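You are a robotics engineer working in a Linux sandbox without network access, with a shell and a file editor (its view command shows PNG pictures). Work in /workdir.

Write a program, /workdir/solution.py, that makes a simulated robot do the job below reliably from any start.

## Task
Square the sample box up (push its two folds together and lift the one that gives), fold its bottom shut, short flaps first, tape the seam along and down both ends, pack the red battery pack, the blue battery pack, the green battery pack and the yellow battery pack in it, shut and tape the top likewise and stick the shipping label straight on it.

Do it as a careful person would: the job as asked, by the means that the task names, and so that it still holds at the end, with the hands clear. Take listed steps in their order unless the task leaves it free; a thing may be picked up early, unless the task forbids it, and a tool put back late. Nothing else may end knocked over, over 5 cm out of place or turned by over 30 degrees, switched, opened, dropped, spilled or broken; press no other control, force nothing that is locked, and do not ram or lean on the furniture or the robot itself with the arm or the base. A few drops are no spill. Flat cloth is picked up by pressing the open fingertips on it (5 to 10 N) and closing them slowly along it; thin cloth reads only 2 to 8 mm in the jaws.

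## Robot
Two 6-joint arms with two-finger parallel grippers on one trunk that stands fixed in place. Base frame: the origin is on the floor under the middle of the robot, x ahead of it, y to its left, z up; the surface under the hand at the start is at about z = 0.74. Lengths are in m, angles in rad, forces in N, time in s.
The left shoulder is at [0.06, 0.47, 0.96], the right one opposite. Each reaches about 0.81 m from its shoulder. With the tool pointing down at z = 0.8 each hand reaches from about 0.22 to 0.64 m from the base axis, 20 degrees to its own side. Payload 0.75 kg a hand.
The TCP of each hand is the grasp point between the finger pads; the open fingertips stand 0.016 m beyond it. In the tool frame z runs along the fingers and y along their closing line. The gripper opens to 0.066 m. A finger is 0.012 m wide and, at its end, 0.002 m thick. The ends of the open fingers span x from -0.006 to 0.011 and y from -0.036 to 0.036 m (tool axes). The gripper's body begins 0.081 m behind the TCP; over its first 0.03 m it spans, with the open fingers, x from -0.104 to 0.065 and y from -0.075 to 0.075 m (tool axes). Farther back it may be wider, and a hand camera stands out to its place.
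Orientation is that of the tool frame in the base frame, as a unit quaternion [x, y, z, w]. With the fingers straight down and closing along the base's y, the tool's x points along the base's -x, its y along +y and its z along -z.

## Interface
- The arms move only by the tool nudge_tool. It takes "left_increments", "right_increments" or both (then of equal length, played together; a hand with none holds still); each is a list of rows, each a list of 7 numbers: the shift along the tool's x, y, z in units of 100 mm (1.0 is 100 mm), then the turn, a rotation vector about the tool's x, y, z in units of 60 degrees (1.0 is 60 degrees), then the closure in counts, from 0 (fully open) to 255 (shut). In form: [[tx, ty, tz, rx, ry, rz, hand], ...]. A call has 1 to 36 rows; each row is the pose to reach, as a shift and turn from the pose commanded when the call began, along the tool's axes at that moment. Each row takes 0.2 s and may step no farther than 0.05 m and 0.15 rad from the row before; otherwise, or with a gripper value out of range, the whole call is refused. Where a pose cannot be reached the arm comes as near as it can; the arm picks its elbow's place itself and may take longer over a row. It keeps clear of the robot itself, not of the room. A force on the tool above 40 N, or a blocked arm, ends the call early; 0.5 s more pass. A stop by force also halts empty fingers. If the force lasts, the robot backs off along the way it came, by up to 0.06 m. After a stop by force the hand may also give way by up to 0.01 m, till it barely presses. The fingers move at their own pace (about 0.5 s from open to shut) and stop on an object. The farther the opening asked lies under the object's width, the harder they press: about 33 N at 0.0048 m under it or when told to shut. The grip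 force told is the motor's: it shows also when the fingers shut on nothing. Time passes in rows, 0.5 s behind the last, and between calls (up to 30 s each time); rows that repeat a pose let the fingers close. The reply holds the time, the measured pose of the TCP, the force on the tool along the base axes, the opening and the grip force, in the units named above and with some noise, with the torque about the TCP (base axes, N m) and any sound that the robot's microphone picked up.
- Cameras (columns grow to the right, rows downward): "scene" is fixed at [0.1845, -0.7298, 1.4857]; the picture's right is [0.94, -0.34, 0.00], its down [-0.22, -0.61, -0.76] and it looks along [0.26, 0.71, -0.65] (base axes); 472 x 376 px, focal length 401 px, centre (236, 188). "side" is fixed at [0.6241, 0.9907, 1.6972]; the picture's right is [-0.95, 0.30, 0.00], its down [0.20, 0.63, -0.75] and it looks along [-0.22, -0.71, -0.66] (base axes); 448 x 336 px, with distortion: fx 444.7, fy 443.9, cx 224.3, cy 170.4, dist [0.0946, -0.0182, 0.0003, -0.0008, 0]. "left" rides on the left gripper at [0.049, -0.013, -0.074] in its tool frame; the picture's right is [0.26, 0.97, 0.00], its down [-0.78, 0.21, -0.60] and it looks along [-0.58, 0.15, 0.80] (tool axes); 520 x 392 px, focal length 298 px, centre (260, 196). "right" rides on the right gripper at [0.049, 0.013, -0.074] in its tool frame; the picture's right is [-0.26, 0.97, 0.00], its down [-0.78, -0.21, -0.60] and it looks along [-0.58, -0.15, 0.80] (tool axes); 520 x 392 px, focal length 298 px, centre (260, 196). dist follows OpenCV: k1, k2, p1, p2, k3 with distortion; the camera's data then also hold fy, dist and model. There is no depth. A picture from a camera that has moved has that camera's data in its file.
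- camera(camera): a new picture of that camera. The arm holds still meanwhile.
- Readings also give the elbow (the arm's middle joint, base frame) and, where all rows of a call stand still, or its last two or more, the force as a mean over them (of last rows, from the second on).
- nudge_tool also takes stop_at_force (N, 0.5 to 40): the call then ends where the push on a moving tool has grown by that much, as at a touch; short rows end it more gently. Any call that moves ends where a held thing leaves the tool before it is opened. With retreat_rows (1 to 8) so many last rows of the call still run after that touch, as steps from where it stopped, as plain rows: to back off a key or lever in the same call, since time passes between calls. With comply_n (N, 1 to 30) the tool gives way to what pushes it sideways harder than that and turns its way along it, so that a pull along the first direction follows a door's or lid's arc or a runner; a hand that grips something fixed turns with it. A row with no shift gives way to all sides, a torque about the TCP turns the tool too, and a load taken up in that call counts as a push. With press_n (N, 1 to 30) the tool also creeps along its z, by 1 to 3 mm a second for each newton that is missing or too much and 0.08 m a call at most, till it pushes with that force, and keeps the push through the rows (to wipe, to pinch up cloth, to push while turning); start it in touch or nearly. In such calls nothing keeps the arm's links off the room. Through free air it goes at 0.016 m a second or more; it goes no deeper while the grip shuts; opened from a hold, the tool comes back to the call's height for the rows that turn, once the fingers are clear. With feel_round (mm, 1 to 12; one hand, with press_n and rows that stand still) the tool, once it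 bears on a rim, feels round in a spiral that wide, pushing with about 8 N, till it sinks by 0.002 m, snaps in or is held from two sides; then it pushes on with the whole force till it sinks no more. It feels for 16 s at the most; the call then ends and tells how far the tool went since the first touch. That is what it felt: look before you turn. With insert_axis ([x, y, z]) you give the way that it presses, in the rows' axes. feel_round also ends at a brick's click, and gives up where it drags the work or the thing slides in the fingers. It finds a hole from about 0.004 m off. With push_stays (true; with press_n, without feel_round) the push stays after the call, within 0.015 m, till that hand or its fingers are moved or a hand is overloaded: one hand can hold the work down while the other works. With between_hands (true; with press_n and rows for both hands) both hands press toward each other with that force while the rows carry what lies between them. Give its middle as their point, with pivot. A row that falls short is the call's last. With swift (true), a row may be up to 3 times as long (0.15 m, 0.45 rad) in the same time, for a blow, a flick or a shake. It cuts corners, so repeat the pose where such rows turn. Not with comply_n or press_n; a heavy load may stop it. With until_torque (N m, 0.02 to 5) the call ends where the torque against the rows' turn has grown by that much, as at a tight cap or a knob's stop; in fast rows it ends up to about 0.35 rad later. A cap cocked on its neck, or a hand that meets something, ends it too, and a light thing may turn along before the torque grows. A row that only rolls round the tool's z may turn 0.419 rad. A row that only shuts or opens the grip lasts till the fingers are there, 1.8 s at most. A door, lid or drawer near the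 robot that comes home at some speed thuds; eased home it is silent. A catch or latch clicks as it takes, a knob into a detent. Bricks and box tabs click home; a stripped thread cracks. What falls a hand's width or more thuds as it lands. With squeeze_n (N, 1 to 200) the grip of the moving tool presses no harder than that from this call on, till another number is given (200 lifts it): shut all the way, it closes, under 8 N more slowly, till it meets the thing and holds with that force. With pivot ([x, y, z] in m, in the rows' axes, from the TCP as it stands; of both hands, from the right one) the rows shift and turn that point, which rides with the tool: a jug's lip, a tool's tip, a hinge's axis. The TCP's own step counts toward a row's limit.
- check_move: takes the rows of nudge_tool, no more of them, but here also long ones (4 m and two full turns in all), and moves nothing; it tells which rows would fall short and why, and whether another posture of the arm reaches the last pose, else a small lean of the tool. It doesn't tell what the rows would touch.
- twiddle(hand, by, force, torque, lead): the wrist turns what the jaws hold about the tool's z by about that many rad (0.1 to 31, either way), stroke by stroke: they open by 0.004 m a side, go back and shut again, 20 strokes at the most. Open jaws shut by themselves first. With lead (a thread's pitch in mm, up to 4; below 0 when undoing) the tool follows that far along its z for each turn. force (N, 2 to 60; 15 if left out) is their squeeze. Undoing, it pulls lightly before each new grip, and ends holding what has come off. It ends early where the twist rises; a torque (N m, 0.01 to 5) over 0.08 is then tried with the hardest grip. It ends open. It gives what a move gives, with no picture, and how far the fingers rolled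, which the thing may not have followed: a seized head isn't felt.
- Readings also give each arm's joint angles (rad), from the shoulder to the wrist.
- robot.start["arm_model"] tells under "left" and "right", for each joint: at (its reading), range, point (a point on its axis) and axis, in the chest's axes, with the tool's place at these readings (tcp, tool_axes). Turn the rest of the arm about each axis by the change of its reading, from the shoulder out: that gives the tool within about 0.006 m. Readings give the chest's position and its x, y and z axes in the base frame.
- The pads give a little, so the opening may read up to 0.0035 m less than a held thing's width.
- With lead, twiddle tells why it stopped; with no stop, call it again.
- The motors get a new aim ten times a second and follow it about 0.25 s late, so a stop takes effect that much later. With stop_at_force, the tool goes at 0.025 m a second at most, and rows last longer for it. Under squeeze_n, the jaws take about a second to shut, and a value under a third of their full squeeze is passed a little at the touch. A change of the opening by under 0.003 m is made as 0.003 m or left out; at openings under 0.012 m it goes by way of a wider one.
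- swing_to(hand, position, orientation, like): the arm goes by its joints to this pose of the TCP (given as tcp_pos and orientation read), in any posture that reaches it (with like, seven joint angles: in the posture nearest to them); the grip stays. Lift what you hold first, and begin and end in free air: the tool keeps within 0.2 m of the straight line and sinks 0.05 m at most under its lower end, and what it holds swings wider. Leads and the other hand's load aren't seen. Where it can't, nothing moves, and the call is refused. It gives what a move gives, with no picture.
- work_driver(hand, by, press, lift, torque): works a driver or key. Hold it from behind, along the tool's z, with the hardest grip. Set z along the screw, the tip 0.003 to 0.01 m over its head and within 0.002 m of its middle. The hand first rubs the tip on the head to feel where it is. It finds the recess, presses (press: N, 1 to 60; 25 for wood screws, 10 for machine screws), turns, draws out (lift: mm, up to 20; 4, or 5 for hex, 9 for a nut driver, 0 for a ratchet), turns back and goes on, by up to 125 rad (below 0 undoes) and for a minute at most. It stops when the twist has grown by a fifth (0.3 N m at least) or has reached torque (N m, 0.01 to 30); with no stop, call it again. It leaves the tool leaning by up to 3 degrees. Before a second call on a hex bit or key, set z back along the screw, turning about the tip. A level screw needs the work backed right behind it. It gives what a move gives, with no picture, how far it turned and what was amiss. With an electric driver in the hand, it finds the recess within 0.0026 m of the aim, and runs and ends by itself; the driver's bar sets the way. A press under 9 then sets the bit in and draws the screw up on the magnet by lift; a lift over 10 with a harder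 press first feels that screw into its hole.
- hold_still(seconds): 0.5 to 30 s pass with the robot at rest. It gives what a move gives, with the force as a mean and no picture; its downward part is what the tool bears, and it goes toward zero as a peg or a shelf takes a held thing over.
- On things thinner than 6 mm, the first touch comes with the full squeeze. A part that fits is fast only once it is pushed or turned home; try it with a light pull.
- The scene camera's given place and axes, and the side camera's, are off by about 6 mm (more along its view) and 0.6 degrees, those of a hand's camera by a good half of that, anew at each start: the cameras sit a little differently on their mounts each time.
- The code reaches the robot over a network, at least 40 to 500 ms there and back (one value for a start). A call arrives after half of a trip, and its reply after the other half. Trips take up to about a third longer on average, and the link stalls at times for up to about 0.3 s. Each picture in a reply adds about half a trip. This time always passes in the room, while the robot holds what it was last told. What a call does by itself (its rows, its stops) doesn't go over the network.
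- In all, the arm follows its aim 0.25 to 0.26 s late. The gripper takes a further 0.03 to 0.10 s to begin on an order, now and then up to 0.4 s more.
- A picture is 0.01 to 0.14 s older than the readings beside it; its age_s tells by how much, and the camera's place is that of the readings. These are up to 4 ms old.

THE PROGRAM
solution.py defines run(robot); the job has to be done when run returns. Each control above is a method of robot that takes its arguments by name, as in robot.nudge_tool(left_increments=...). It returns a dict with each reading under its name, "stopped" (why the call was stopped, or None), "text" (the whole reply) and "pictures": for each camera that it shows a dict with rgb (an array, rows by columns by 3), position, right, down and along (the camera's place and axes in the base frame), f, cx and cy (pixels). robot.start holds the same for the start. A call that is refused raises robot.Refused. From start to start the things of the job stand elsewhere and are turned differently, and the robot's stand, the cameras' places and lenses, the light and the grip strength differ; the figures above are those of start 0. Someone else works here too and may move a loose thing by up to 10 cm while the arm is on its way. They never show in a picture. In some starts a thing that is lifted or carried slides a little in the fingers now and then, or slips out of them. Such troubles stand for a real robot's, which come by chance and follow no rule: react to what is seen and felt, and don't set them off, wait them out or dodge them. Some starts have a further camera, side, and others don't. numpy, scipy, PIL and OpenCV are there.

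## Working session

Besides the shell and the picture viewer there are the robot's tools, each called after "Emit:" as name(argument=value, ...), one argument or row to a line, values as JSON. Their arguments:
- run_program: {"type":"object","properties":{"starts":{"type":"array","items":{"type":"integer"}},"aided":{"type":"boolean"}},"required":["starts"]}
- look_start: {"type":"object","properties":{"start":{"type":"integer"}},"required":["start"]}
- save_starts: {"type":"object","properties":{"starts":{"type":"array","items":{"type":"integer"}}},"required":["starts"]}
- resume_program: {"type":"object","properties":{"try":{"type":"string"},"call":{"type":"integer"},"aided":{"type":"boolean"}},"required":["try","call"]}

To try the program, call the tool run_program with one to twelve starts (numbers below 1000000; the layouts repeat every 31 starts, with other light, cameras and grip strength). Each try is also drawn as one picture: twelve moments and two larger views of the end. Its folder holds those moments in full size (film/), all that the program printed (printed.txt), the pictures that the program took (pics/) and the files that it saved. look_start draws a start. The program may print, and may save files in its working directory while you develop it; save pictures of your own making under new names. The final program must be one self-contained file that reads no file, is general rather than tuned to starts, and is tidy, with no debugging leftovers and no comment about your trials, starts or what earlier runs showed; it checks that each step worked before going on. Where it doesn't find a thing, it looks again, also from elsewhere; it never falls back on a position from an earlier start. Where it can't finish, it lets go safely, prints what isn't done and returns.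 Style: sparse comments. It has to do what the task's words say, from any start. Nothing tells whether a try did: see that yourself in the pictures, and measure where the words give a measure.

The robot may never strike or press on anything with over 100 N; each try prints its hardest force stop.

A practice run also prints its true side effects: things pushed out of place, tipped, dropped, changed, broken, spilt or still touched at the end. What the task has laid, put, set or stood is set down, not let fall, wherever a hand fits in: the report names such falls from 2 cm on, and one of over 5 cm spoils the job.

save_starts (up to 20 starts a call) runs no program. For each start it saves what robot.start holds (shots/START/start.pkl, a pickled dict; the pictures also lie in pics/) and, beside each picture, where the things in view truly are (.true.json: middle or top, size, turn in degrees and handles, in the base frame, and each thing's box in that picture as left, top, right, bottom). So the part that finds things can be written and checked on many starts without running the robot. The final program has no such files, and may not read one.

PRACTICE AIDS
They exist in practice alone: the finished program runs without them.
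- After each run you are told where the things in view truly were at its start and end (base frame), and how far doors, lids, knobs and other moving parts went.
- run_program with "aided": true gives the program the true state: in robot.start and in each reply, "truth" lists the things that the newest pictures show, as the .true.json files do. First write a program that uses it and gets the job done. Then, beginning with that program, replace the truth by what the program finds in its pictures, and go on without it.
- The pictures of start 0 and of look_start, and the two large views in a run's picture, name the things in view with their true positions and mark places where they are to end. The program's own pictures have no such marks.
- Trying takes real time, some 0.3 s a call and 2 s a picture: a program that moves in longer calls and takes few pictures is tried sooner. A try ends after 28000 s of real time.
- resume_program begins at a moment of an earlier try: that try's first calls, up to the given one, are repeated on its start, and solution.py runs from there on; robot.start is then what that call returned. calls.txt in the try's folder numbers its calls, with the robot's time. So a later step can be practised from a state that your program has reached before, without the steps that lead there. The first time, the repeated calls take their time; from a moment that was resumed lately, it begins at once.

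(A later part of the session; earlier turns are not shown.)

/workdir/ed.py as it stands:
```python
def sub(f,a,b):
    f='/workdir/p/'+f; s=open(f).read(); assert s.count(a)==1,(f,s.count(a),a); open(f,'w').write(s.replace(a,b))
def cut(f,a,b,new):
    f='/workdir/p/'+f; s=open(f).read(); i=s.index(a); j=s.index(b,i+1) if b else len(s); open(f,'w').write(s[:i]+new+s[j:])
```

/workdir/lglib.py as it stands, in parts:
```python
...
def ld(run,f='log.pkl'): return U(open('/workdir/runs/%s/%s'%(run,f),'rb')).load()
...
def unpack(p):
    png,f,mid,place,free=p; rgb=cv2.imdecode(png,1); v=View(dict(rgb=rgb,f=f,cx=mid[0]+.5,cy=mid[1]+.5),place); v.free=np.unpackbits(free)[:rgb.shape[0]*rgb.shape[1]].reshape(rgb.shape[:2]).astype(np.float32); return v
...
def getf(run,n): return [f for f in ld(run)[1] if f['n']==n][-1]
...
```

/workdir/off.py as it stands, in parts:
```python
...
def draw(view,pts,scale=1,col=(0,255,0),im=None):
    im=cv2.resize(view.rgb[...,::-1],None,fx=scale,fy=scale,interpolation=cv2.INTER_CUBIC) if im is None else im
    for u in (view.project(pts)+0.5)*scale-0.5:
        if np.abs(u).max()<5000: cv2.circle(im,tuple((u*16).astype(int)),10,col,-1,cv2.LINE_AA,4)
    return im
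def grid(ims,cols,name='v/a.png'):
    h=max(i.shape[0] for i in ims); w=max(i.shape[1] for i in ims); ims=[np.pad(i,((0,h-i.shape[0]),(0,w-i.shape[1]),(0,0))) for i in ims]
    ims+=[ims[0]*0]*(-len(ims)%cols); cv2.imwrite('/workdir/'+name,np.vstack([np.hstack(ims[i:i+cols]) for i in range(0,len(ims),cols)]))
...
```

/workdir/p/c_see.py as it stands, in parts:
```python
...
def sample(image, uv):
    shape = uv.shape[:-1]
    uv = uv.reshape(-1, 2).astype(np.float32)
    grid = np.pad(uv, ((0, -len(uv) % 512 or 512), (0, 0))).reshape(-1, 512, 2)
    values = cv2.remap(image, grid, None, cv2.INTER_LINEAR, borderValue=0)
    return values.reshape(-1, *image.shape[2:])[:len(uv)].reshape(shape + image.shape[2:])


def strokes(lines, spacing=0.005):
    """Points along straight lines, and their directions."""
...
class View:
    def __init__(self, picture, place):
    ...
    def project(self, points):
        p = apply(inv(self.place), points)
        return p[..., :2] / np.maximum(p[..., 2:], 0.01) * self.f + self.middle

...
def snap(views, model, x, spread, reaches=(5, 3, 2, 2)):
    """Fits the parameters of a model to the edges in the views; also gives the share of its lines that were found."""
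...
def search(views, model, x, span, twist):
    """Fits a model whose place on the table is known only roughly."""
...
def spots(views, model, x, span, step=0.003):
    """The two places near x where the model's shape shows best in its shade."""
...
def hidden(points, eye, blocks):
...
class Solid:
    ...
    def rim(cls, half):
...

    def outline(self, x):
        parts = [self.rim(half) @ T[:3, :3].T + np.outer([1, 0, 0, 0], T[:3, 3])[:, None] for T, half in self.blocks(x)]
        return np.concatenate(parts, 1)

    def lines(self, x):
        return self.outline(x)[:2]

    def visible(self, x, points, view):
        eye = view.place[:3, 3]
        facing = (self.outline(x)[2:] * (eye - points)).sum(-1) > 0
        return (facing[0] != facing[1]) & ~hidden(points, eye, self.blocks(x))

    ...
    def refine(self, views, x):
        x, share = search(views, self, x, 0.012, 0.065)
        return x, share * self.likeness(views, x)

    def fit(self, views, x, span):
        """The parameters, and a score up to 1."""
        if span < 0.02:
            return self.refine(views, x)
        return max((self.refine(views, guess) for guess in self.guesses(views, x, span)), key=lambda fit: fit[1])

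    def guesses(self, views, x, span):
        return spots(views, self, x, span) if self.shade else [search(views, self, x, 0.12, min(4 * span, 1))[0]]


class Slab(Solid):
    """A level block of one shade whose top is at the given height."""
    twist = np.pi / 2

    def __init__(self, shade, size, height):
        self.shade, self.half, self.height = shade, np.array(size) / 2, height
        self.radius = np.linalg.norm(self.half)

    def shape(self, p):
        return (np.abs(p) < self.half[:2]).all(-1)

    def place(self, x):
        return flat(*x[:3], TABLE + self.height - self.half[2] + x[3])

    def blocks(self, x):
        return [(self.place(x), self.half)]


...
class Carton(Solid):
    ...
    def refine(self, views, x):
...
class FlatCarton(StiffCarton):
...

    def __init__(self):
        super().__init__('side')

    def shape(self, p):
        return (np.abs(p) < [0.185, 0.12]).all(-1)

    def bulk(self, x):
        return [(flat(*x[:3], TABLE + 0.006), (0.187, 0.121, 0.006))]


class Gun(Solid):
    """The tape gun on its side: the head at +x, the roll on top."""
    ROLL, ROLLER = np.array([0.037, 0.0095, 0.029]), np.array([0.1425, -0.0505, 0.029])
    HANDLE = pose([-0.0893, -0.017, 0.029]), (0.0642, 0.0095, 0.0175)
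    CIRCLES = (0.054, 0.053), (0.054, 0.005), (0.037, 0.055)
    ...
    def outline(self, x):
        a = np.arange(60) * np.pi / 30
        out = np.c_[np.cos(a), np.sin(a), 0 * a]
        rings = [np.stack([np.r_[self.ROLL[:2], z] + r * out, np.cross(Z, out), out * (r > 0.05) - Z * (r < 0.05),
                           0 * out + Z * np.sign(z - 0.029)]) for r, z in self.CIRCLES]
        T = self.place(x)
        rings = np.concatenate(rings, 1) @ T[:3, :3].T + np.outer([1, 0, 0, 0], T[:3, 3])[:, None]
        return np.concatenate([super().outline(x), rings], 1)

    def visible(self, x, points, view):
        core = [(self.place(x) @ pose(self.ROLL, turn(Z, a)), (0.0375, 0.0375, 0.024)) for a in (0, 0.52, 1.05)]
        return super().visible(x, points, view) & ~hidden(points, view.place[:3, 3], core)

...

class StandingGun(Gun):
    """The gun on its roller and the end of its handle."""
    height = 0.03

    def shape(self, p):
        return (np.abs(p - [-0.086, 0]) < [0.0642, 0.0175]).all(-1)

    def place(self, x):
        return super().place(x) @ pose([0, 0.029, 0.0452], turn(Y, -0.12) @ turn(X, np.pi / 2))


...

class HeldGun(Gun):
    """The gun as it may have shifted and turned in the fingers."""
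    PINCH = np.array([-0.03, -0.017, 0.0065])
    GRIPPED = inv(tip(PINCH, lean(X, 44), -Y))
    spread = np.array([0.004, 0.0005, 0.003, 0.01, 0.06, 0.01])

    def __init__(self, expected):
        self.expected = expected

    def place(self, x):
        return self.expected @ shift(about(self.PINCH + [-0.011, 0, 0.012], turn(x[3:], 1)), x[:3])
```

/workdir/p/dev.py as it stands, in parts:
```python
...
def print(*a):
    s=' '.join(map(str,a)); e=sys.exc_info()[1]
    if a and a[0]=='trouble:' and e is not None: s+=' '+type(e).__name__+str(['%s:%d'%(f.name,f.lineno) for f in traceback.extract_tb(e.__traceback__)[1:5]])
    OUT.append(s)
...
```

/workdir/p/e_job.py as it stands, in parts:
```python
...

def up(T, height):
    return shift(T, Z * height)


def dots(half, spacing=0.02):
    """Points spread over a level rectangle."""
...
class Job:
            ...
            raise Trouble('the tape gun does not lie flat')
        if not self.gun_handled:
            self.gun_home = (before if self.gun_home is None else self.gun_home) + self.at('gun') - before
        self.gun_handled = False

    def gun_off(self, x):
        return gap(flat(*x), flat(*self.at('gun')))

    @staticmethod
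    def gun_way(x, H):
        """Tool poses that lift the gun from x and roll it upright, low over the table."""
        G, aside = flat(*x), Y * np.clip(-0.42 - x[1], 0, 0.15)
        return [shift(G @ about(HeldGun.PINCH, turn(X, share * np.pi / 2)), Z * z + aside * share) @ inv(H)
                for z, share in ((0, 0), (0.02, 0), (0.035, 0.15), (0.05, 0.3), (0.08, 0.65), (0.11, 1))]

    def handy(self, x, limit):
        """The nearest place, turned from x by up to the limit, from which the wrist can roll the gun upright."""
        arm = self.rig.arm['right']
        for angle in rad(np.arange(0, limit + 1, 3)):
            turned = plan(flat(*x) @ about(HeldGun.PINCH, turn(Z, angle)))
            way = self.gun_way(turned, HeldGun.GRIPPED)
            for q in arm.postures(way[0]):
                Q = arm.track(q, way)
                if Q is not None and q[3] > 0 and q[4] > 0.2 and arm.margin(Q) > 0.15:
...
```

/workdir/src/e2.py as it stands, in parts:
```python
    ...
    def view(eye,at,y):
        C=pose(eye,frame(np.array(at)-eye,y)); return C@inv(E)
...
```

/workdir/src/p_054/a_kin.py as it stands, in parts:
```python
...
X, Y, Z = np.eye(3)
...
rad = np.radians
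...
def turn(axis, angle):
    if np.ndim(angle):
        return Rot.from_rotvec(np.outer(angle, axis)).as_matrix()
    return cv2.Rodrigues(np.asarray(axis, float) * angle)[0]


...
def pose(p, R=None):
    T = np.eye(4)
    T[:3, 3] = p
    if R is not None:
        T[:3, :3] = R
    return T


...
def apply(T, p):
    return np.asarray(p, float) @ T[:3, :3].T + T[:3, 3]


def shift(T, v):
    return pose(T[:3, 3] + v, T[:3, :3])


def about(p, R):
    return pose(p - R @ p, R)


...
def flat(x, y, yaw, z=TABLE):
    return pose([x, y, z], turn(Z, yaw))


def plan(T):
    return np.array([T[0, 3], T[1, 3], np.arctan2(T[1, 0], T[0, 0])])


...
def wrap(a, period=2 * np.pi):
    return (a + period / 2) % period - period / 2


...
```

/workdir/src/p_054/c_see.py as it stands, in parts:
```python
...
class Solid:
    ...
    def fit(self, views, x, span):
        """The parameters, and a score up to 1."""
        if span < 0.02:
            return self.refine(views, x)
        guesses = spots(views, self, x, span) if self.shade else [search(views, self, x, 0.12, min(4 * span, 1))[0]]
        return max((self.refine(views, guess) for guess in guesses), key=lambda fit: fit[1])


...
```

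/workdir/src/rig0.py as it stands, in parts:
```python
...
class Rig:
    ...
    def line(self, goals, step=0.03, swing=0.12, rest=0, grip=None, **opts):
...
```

View /workdir/v/a.png

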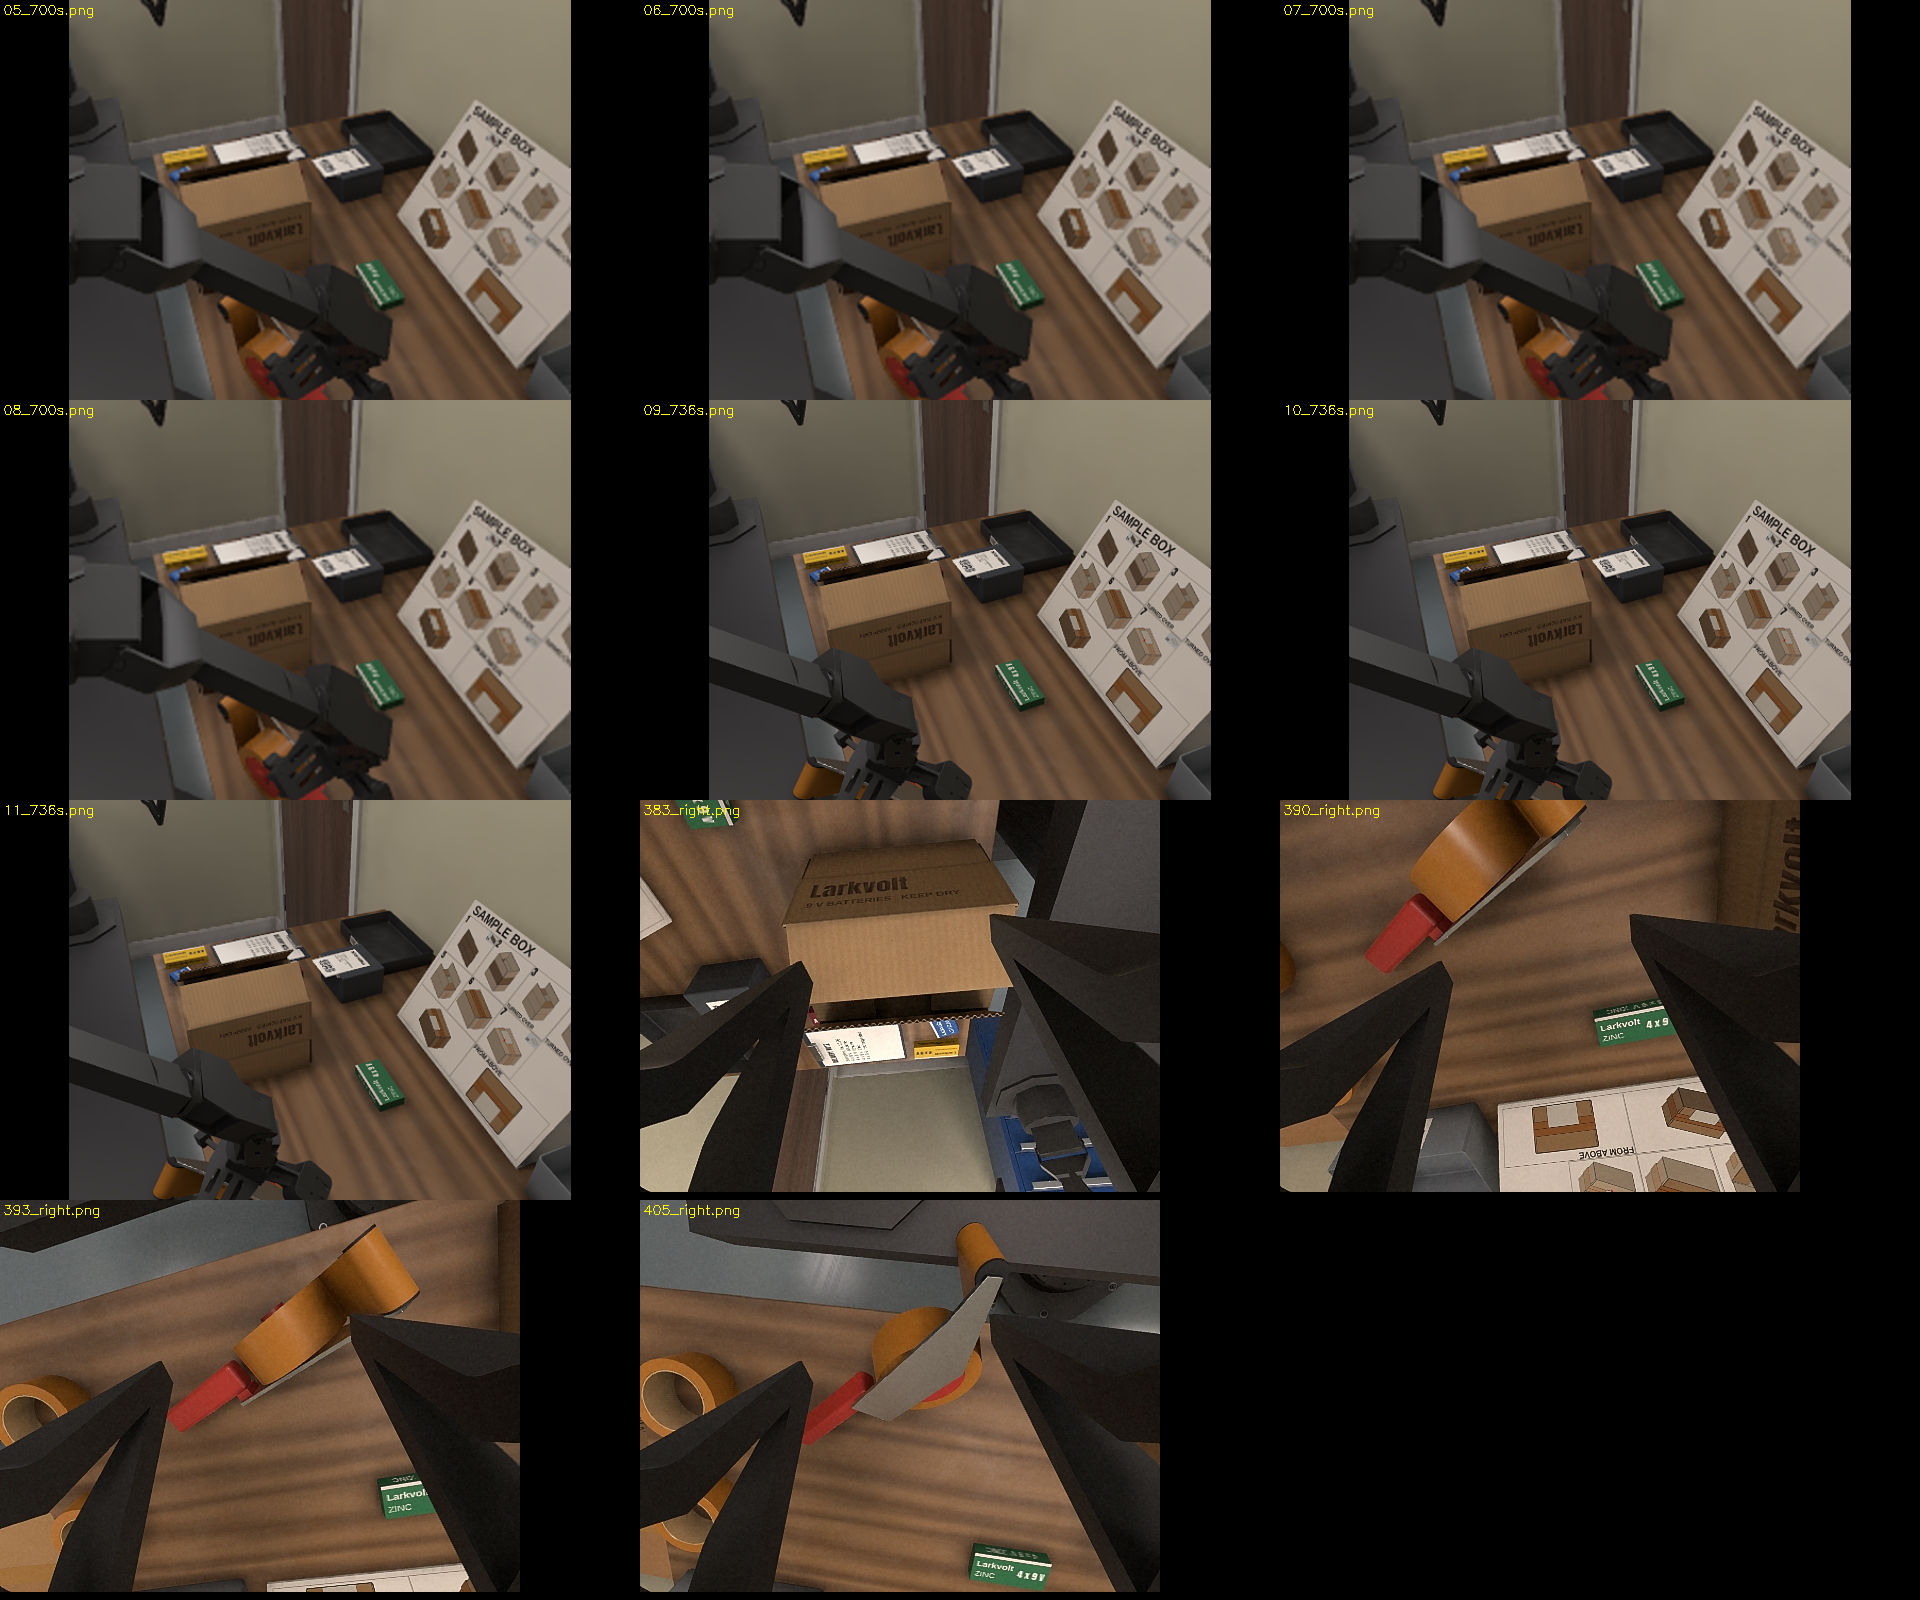

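```bash
cd /workdir; cat > e.py <<'EOF'
from ed import *
cut('c_see.py','class StandingGun(Gun):','class HeldGun(Gun):','''class TiltedGun(Gun):
    """The gun in any other pose than flat on its plate. Further parameters: its roll and its pitch."""
    POSES = rad([[11, 0], [-11, 0], [0, 11], [0, -11], [90, -7], [-90, -20], [180, 0]])
    PLATE = pose([0.055, -0.02, 0.0015], turn(Z, -0.2)), (0.08, 0.018, 0.0015)
    FEET = np.array([[x + r * np.cos(a), y + r * np.sin(a), 0.029 + k * z] for a in np.arange(24) * np.pi / 12 for k in (1, -1)
                     for x, y, z, r in ((0.037, 0.0095, 0.026, 0.054), (0.1425, -0.0505, 0.026, 0.012),
                                        (-0.144, -0.017, 0.0175, 0.0095))])
    spread = np.array([0.01, 0.01, 0.1, 0.004, 0.1, 0.1])
    height = 0.04

    def shape(self, p):
        return (np.abs(p - self.HANDLE[0][0, 3] * X[:2]) < [0.0642, 0.014]).all(-1)

    def place(self, x):
        T = pose([0, 0, 0], turn(Y, x[5]) @ turn(X, x[4])) @ pose(-0.029 * Z)
        return super().place(x) @ up(T, -apply(T, self.FEET)[:, 2].min())

    def blocks(self, x):
        return super().blocks(x) + [(self.place(x) @ self.PLATE[0], self.PLATE[1])] * (abs(x[4]) > 0.8)

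    def likeness(self, views, x):
        return super().likeness(views, x) * np.interp(np.hypot(*x[4:]), rad([3, 5, 45]), [0, 0.85, 1])

    def fit(self, views, x, span):
        return max((self.refine(views, guess) for guess in self.guesses(views, x, span)), key=lambda fit: fit[1])

    def guesses(self, views, x, span):
        """The red handle alone tells neither at which end the head is nor how the gun lies."""
        if span < 0.02:
            return [np.r_[x[:4], tilt] for tilt in self.POSES]
        handles = [flat(*spot[:3]) @ pose(self.HANDLE[0][0, 3] * X, turn(Z, a))
                   for spot, a in product(spots(views, self, x, span), (0, np.pi))]
        found = [search(views, self, np.r_[plan(H @ pose([0.087, 0.017 * np.cos(tilt[0]), 0])), 0, tilt], 0.024, 0.2)
                 for H, tilt in product(handles, self.POSES)]
        return [x for x, _ in sorted(found, key=lambda fit: -fit[1] * self.likeness(views, fit[0]))[:3]]


''')
cut('c_see.py','''
    def guesses(self, views, x, span):
        """The red handle alone does not''','''

class TiltedGun''','')
cut('c_see.py','''        return max((self.refine(views, guess) for guess in self.guesses(views, x, span)), key=lambda fit: fit[1])

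    def guesses(self, views, x, span):
        return spots''','''

class Slab''','''        guesses = spots(views, self, x, span) if self.shade else [search(views, self, x, 0.12, min(4 * span, 1))[0]]
        return max((self.refine(views, guess) for guess in guesses), key=lambda fit: fit[1])
''')
sub('e_job.py','''def up(T, height):
    return shift(T, Z * height)


''','')
sub('a_kin.py','''def about(p, R):''','''def up(T, height):
    return shift(T, Z * height)


def about(p, R):''')
EOF
python3 e.py; cat >> off.py <<'EOF'
class StandingGun(Gun): pass
class LeaningGun(Gun): pass
EOF
cat > t60.py <<'EOF'
exec(open('lglib.py').read())
ims=[]
for run,n in (('058_start17',309),('058_start17',312),('058_start17',323),('057_start17',390),('056_start17',405),('056_start17',325),('055_start17',538),('054_start17',410)):
  f=getf(run,n); t=[t for t in f['T'] if t['name']=='red tape gun'][-1]; print(run,t['centre'],t['yaw'],t['tilt'])
  x0=f['guesses'][0][1]
  for V in f['views'][:1]:
    V=[unpack(p) for p in V]; t0=time.time(); s=''
    for m,x in ((Gun(),x0),(TiltedGun(),np.r_[x0,0,0])):
        y,sc=m.fit(V,x,0.3); s+='%s %s %d %s z %.3f %.2f | '%(type(m).__name__[0],y[:2].round(3),np.degrees(wrap(y[2])),np.degrees(y[4:]).round(),y[3],sc)
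    print('   ',s,'%.0fs'%(time.time()-t0))
    P,_=m.lines(y); ims.append(draw(V[0],P[m.visible(y,P,V[0])],1.2))
grid(ims,3)
EOF
python3 t60.py
```

```text
058_start17 [0.342, -0.386, 0.789] 115.0 90Traceback (most recent call last):
  File "/workdir/t60.py", line 9, in <module>
    y,sc=m.fit(V,x,0.3); s+='%s %s %d %s z %.3f %.2f | '%(type(m).__name__[0],y[:2].round(3),np.degrees(wrap(y[2])),np.degrees(y[4:]).round(),y[3],sc)
         ~~~~~^^^^^^^^^
  File "/workdir/p/c_see.py", line 418, in fit
    return max((self.refine(views, guess) for guess in self.guesses(views, x, span)), key=lambda fit: fit[1])
                                                       ~~~~~~~~~~~~^^^^^^^^^^^^^^^^
  File "/workdir/p/c_see.py", line 426, in guesses
    found = [search(views, self, np.r_[plan(H @ pose([0.087, 0.017 * np.cos(tilt[0]), 0])), 0, tilt], 0.024, 0.2)
             ~~~~~~^^^^^^^^^^^^^^^^^^^^^^^^^^^^^^^^^^^^^^^^^^^^^^^^^^^^^^^^^^^^^^^^^^^^^^^^^^^^^^^^^^^^^^^^^^^^^^
  File "/workdir/p/c_see.py", line 124, in search
    score = np.array([sum(v.support(model, x + np.eye(len(x))[2] * a, offsets, 3 if span < 0.05 else 6) for v in views)
                      ~~~^^^^^^^^^^^^^^^^^^^^^^^^^^^^^^^^^^^^^^^^^^^^^^^^^^^^^^^^^^^^^^^^^^^^^^^^^^^^^^^^^^^^^^^^^^^^^^
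  File "/workdir/p/c_see.py", line 124, in <genexpr>
    score = np.array([sum(v.support(model, x + np.eye(len(x))[2] * a, offsets, 3 if span < 0.05 else 6) for v in views)
                          ~~~~~~~~~^^^^^^^^^^^^^^^^^^^^^^^^^^^^^^^^^^^^^^^^^^^^^^^^^^^^^^^^^^^^^^^^^^^^
  File "/workdir/p/c_see.py", line 61, in support
    points, ways = model.lines(x)
                   ~~~~~~~~~~~^^^
  File "/workdir/p/c_see.py", line 218, in lines
    return self.outline(x)[:2]
           ~~~~~~~~~~~~^^^
  File "/workdir/p/c_see.py", line 383, in outline
    return np.concatenate([super().outline(x), rings], 1)
                           ~~~~~~~~~~~~~~~^^^
  File "/workdir/p/c_see.py", line 214, in outline
    parts = [self.rim(half) @ T[:3, :3].T + np.outer([1, 0, 0, 0], T[:3, 3])[:, None] for T, half in self.blocks(x)]
                                                                                                     ~~~~~~~~~~~^^^
  File "/workdir/p/c_see.py", line 412, in blocks
    return super().blocks(x) + [(self.place(x) @ self.PLATE[0], self.PLATE[1])] * (abs(x[4]) > 0.8)
                               ~~~~~~~~~~~~~~~~~~~~~~~~~~~~~~~~~~~~~~~~~~~~~~~~~^~~~~~~~~~~~~~~~~~~
TypeError: can't multiply sequence by non-int of type 'numpy.bool'
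```

```bash
cd /workdir; sed -i 's/ self.PLATE\[1\])\] \* (abs(x\[4\]) > 0.8)/ self.PLATE[1])]/' p/c_see.py; python3 t60.py
```

```text
058_start17 [0.342, -0.386, 0.789] 115.0 90
    G [ 0.351 -0.416] -61 [] z -0.000 0.12 | T [ 0.34  -0.382] 116 [92. -7.] z 0.000 0.81 |  16s
058_start17 [0.342, -0.386, 0.789] 115.0 90
    G [ 0.354 -0.398] -55 [] z -0.000 0.07 | T [ 0.34  -0.378] 115 [89. -6.] z 0.000 0.74 |  18s
058_start17 [0.297, -0.418, 0.79] 136.0 139
    G [ 0.34 -0.46] -81 [] z -0.000 0.08 | T [ 0.291 -0.412] 135 [173.  -3.] z -0.005 0.40 |  16s
057_start17 [0.342, -0.386, 0.789] 115.0 90
    G [ 0.358 -0.409] -64 [] z -0.000 0.15 | T [ 0.344 -0.383] 116 [-89. -21.] z -0.006 0.66 |  15s
056_start17 [0.251, -0.501, 0.79] 124.0 97
    G [ 0.233 -0.581] 36 [] z 0.000 0.11 | T [ 0.204 -0.563] 179 [88. -9.] z -0.001 0.16 |  15s
056_start17 [0.289, -0.421, 0.789] 133.0 90
    G [ 0.331 -0.44 ] -51 [] z -0.000 0.07 | T [ 0.291 -0.42 ] 133 [ 90. -10.] z -0.001 0.33 |  13s
055_start17 [0.416, -0.247, 0.775] 34.0 13
    G [ 0.42  -0.243] 40 [] z -0.000 0.22 | T [ 0.416 -0.242] 33 [-10.  -4.] z -0.004 0.73 |  15s
054_start17 [0.659, -0.206, 0.774] 91.0 9
    G [ 0.664 -0.196] 92 [] z -0.000 0.21 | T [ 0.615 -0.195] -114 [-90. -23.] z -0.002 0.46 |  17s
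```

View /workdir/v/a.png

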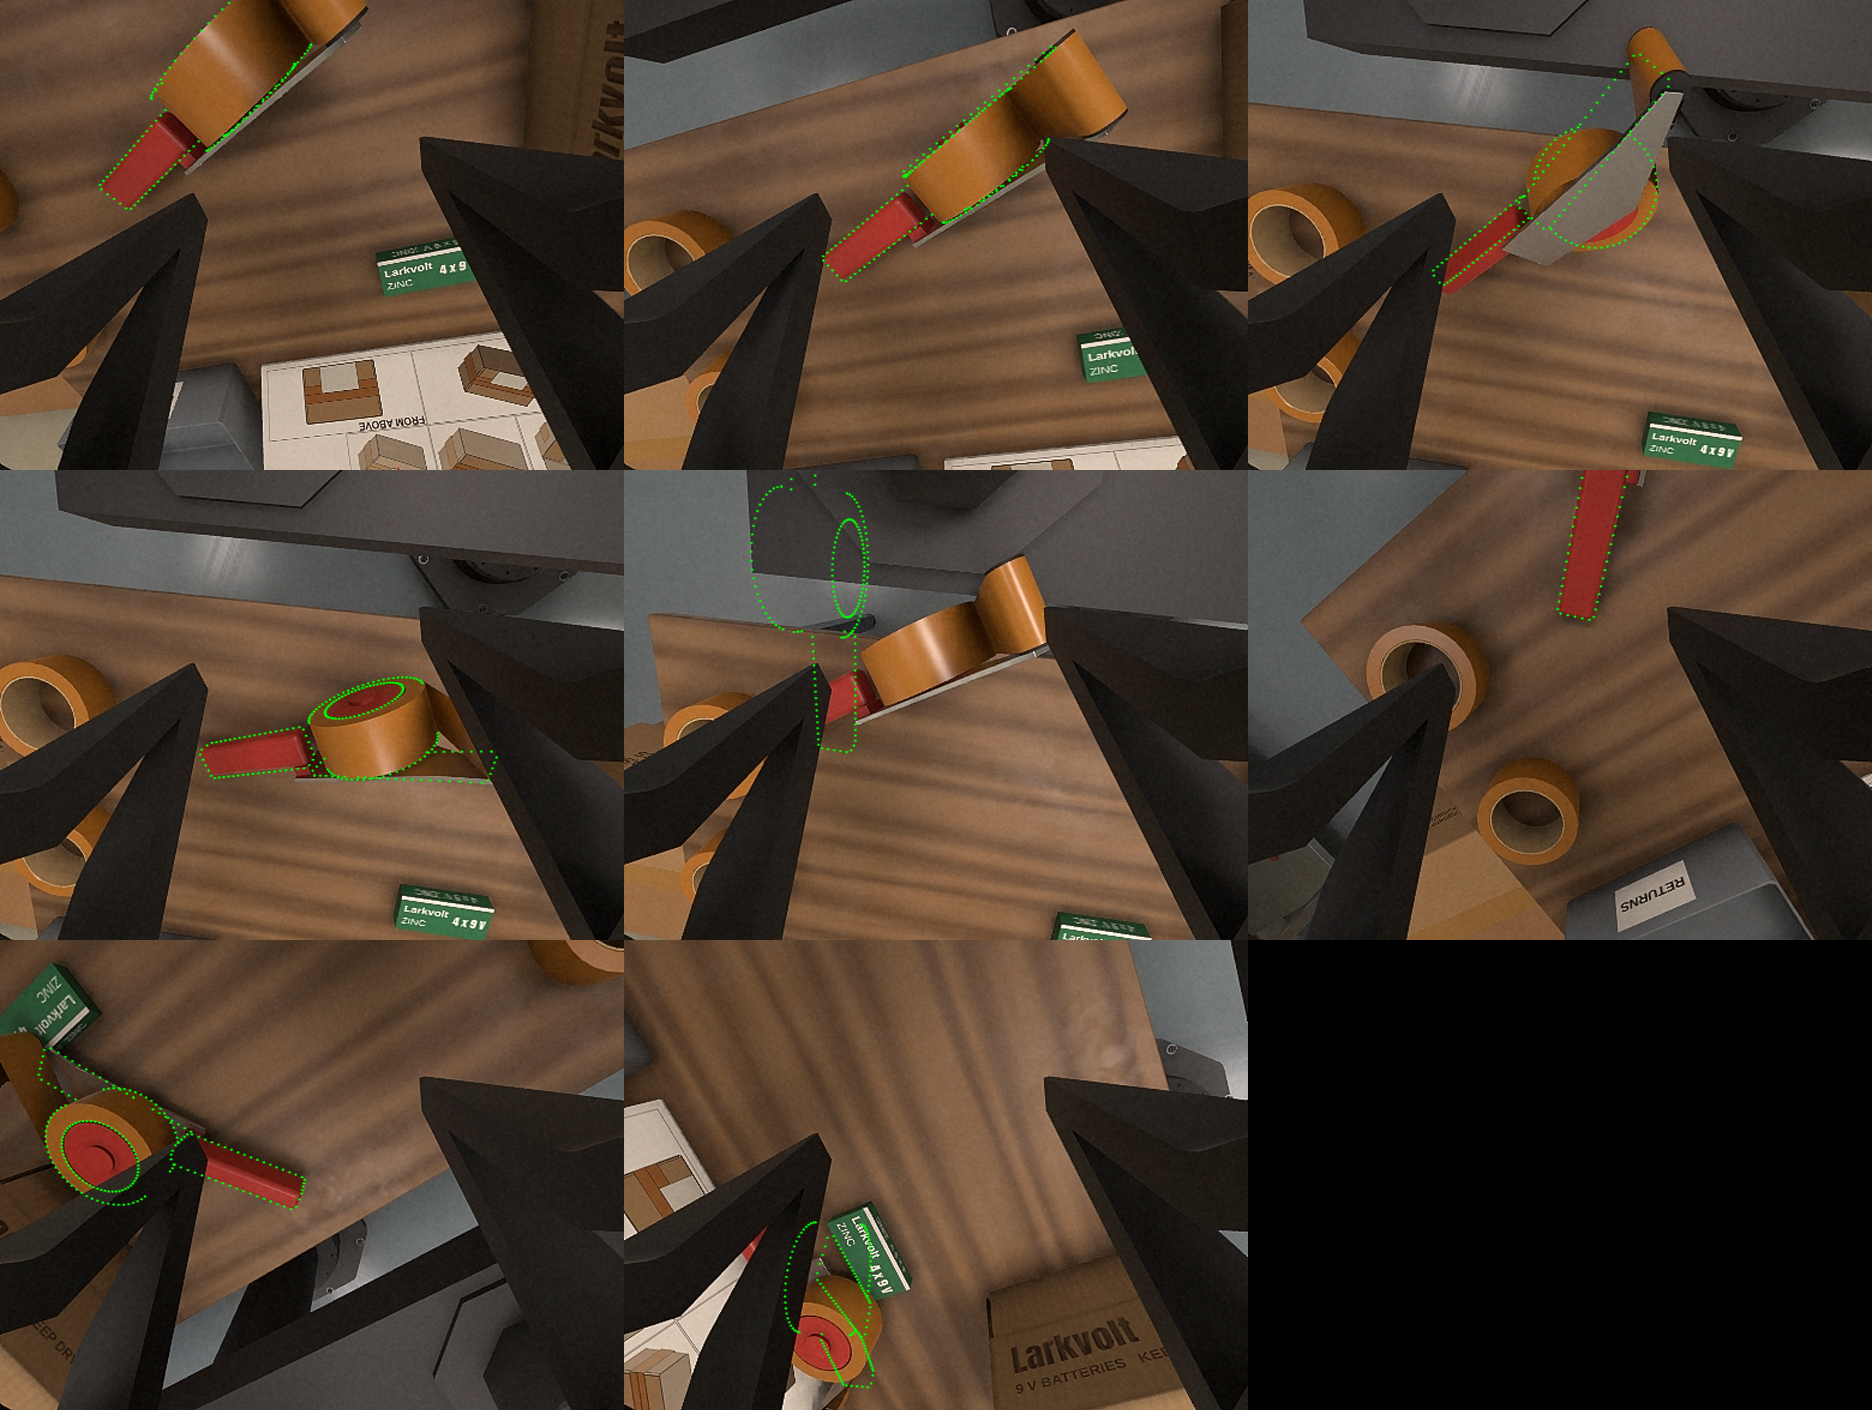

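```bash
cd /workdir; cat > t61.py <<'EOF'
exec(open('lglib.py').read())
f=getf('058_start17',323); t=[t for t in f['T'] if t['name']=='red tape gun'][-1]; v=unpack(f['views'][0][0]); g=ld('054_start17','ck09.pkl')[2]
c=apply(g,t['centre']); hd=apply(g,t['handles'][0]); print(t)
def P(p): return pose(c,turn(Z,p[0])@turn(Y,p[1])@turn(X,p[2]))@pose(-0.029*Z)
for s in (1,-1):
    r=least_squares(lambda p: np.r_[apply(P(p),[-0.094,-0.0175,0.029])-hd,0.1*(np.arccos(P(p)[2,2])-rad(t['tilt']))],[rad(136),0,s*2.4]); print(np.degrees(r.x),r.fun)
T=P(r.x); m=HeldGun(T); x,sh=snap([v],m,np.zeros(6),np.array([.003]*3+[.02]*3)); print(x,sh); T=m.place(x)
ims=[]
for z in (0,):
    X_,Y_=np.meshgrid(np.arange(-0.17,0.18,0.00025),np.arange(0.08,-0.08,-0.00025))
    im=sample(v.rgb,v.project(apply(T,np.stack([X_,Y_,0*X_+z],-1))))[...,::-1].copy()
    for a in np.arange(-0.16,0.18,0.02): u=int((a+0.17)/0.00025); cv2.line(im,(u,0),(u,640),(0,255,0),1); cv2.putText(im,'%d'%round(a*1000),(u+2,12),0,0.45,(255,255,255))
    for a in np.arange(-0.06,0.08,0.02): u=int((0.08-a)/0.00025); cv2.line(im,(0,u),(1400,u),(0,255,0),1); cv2.putText(im,'%d'%round(a*1000),(2,u-2),0,0.45,(255,255,255))
    ims.append(im)
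Pt,_=m.lines(x); ims.append(draw(v,Pt[m.visible(x,Pt,v)],1.5))
grid(ims,1)
EOF
python3 t61.py
```

```text
{'name': 'red tape gun', 'centre': [0.297, -0.418, 0.79], 'size': [0.307, 0.125, 0.058], 'yaw': 136.0, 'tilt': 139, 'foot_top_z': [0.69, 0.889], 'handles': [[0.354, -0.493, 0.775]], 'n': 323}
[135.6601  -2.1789 139.0477] [ 0.0001 -0.0002 -0.     -0.    ]
[ 135.9694  -15.7339 -141.6364] [ 0.0001 -0.0002 -0.     -0.    ]
[-0.0015  0.0004  0.0024  0.0013  0.0035  0.0174] 0.6326530575752258
```

View /workdir/v/a.png

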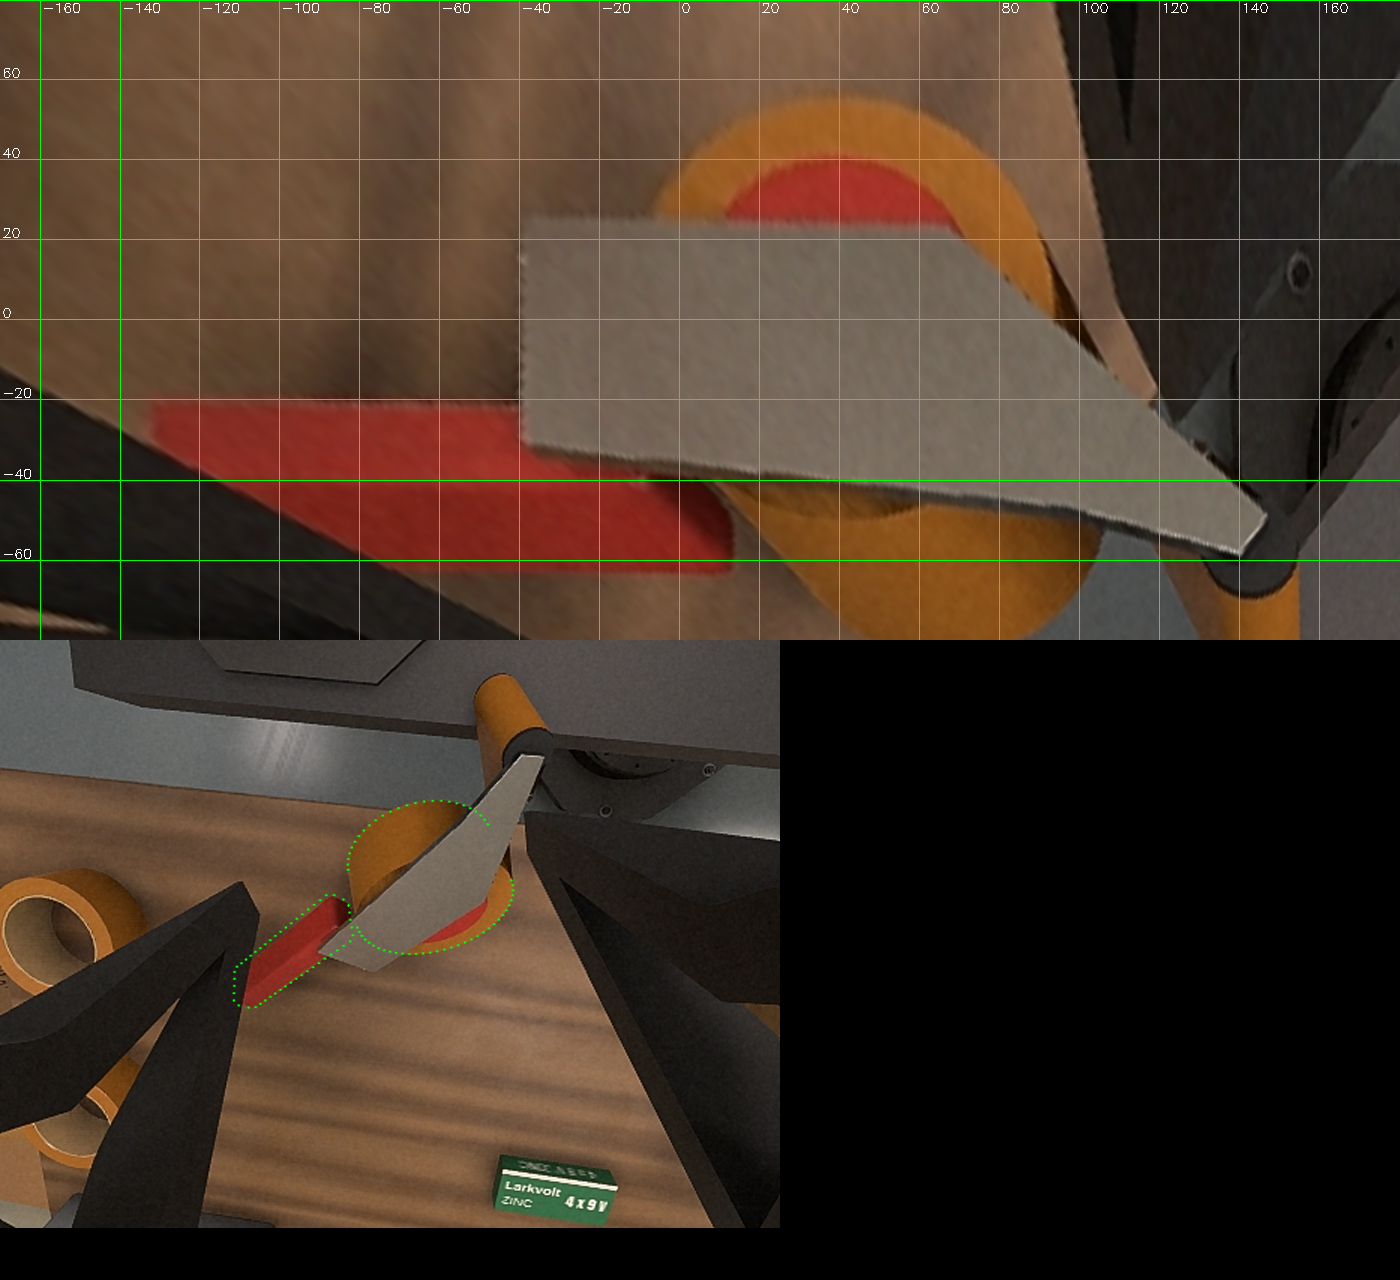

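```bash
cd /workdir; cat > e.py <<'EOF'
from ed import *
sub('c_see.py','''    PLATE = pose([0.055, -0.02, 0.0015], turn(Z, -0.2)), (0.08, 0.018, 0.0015)
''','''    PLATE = np.array([[-39, 26, 1], [68, 23, 1], [146, -48, 1], [140, -58, 1], [-39, -31, 1], [-39, 26, 1]]) / 1000
''')
sub('c_see.py','''    def blocks(self, x):
        return super().blocks(x) + [(self.place(x) @ self.PLATE[0], self.PLATE[1])]
''','''    def __init__(self):
        edges = [(strokes(list(zip(self.PLATE, self.PLATE[1:])), 0.007), Z, -Z)]
        for a in np.arange(12) * np.pi / 6:
            out, *faces = turn(Z, a + rad([0, -15, 15])) @ X
            edges.append((strokes([self.ROLLER + 0.0125 * out + np.outer([-0.024, 0.024], Z)], 0.003), *faces))
        self.head = np.concatenate([np.stack([p, way, 0 * p + a, 0 * p + b]) for (p, way), a, b in edges], 1)

    def outline(self, x):
        return np.concatenate([super().outline(x), self.placed(self.place(x), self.head)], 1)

    def visible(self, x, points, view):
        plate = self.place(x) @ pose([0.015, -0.004, 0.001]), (0.052, 0.026, 0.001)
        return super().visible(x, points, view) & ~hidden(points, view.place[:3, 3], [plate])
''')
sub('c_see.py','''    def outline(self, x):
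        parts = [self.rim(half) @ T[:3, :3].T + np.outer([1, 0, 0, 0], T[:3, 3])[:, None] for T, half in self.blocks(x)]
        return np.concatenate(parts, 1)
''','''    @staticmethod
    def placed(T, edges):
        """Edges are given by points, their directions and the normals of the two faces that meet there."""
        return edges @ T[:3, :3].T + np.outer([1, 0, 0, 0], T[:3, 3])[:, None]

    def outline(self, x):
        return np.concatenate([self.placed(T, self.rim(half)) for T, half in self.blocks(x)], 1)
''')
sub('c_see.py','''        T = self.place(x)
        rings = np.concatenate(rings, 1) @ T[:3, :3].T + np.outer([1, 0, 0, 0], T[:3, 3])[:, None]
        return np.concatenate([super().outline(x), rings], 1)
''','''        return np.concatenate([super().outline(x), self.placed(self.place(x), np.concatenate(rings, 1))], 1)
''')
EOF
python3 e.py; sed -i "s/    V=\[unpack(p) for p in V\]; t0/    V=[unpack(p) for p in V]; t0/" t60.py;  python3 t60.py
```

```text
058_start17 [0.342, -0.386, 0.789] 115.0 90
    G [ 0.351 -0.416] -61 [] z -0.000 0.12 | T [ 0.34  -0.382] 116 [92. -7.] z 0.000 0.70 |  15s
058_start17 [0.342, -0.386, 0.789] 115.0 90
    G [ 0.354 -0.398] -55 [] z -0.000 0.07 | T [ 0.343 -0.383] 115 [88. -7.] z -0.002 0.67 |  19s
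058_start17 [0.297, -0.418, 0.79] 136.0 139
    G [ 0.34 -0.46] -81 [] z -0.000 0.08 | T [ 0.314 -0.396] 131 [185.  -7.] z 0.002 0.34 |  23s
057_start17 [0.342, -0.386, 0.789] 115.0 90
    G [ 0.358 -0.409] -64 [] z -0.000 0.15 | T [ 0.34  -0.381] 117 [86. -6.] z -0.002 0.41 |  19s
056_start17 [0.251, -0.501, 0.79] 124.0 97
    G [ 0.233 -0.581] 36 [] z 0.000 0.11 | T [ 0.192 -0.54 ] 160 [86. -7.] z -0.001 0.15 |  16s
056_start17 [0.289, -0.421, 0.789] 133.0 90
    G [ 0.331 -0.44 ] -51 [] z -0.000 0.07 | T [ 0.421 -0.571] -47 [180.   1.] z 0.000 0.31 |  15s
055_start17 [0.416, -0.247, 0.775] 34.0 13
    G [ 0.42  -0.243] 40 [] z -0.000 0.22 | T [ 0.416 -0.242] 34 [-10.  -3.] z -0.004 0.68 |  13s
054_start17 [0.659, -0.206, 0.774] 91.0 9
    G [ 0.664 -0.196] 92 [] z -0.000 0.21 | T [ 0.675 -0.251] -91 [181.  -2.] z 0.001 0.49 |  12s
```

```bash
cd /workdir; cat > t62.py <<'EOF'
exec(open('lglib.py').read())
ims=[]; m=TiltedGun(); g=ld('054_start17','ck09.pkl')[2]
for run,n in (('058_start17',309),('058_start17',312),('057_start17',390)):
  f=getf(run,n); t=[t for t in f['T'] if t['name']=='red tape gun'][-1]; c=apply(g,t['centre']); hd=apply(g,t['handles'][0])
  def P(p): return pose(c,turn(Z,p[0])@turn(Y,p[1])@turn(X,p[2]))@pose(-0.029*Z)
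  r=least_squares(lambda p: np.r_[apply(P(p),[-0.094,-0.0175,0.029])-hd,0.1*(p[2]+np.pi/2)],[rad(115),0,-1.57]); print(np.degrees(r.x),r.fun)
  V=[unpack(p) for p in f['views'][0]]
  x=np.r_[c[:2],r.x[0],0,r.x[2],r.x[1]]; print(m.place(x)@[0,0,0.029,1],c)
  for y in (x,m.refine(V,x)[0]):
    print(np.degrees(y[4:]),y[3],snap(V,m,y,m.spread*1e-3,(2,))[1]); Pt,_=m.lines(y); ims.append(draw(V[0],Pt[m.visible(y,Pt,V[0])],1.5))
grid(ims,2)
EOF
python3 t62.py
```

```text
[115.0258 -20.8487 -90.    ] [ 0.0002 -0.0005 -0.0001  0.    ]
[ 0.3421 -0.3825  0.7894  1.    ] [ 0.3421 -0.3825  0.789 ]
[-90.     -20.8487] 0.0 0.42450737953186035
[-89.8572 -21.154 ] -0.0018575657464248118 0.5234866142272949
[115.0258 -20.8487 -90.    ] [ 0.0002 -0.0005 -0.0001  0.    ]
[ 0.3421 -0.3825  0.7894  1.    ] [ 0.3421 -0.3825  0.789 ]
[-90.     -20.8487] 0.0 0.5744506120681763
[-89.382  -21.2448] -0.0039174842325408014 0.6988397240638733
[115.0258 -20.8487 -90.    ] [ 0.0002 -0.0005 -0.0001  0.    ]
[ 0.3421 -0.3825  0.7894  1.    ] [ 0.3421 -0.3825  0.789 ]
[-90.     -20.8487] 0.0 0.46634441614151
[-89.249  -20.8891] -0.005582456517822879 0.5987997651100159
```

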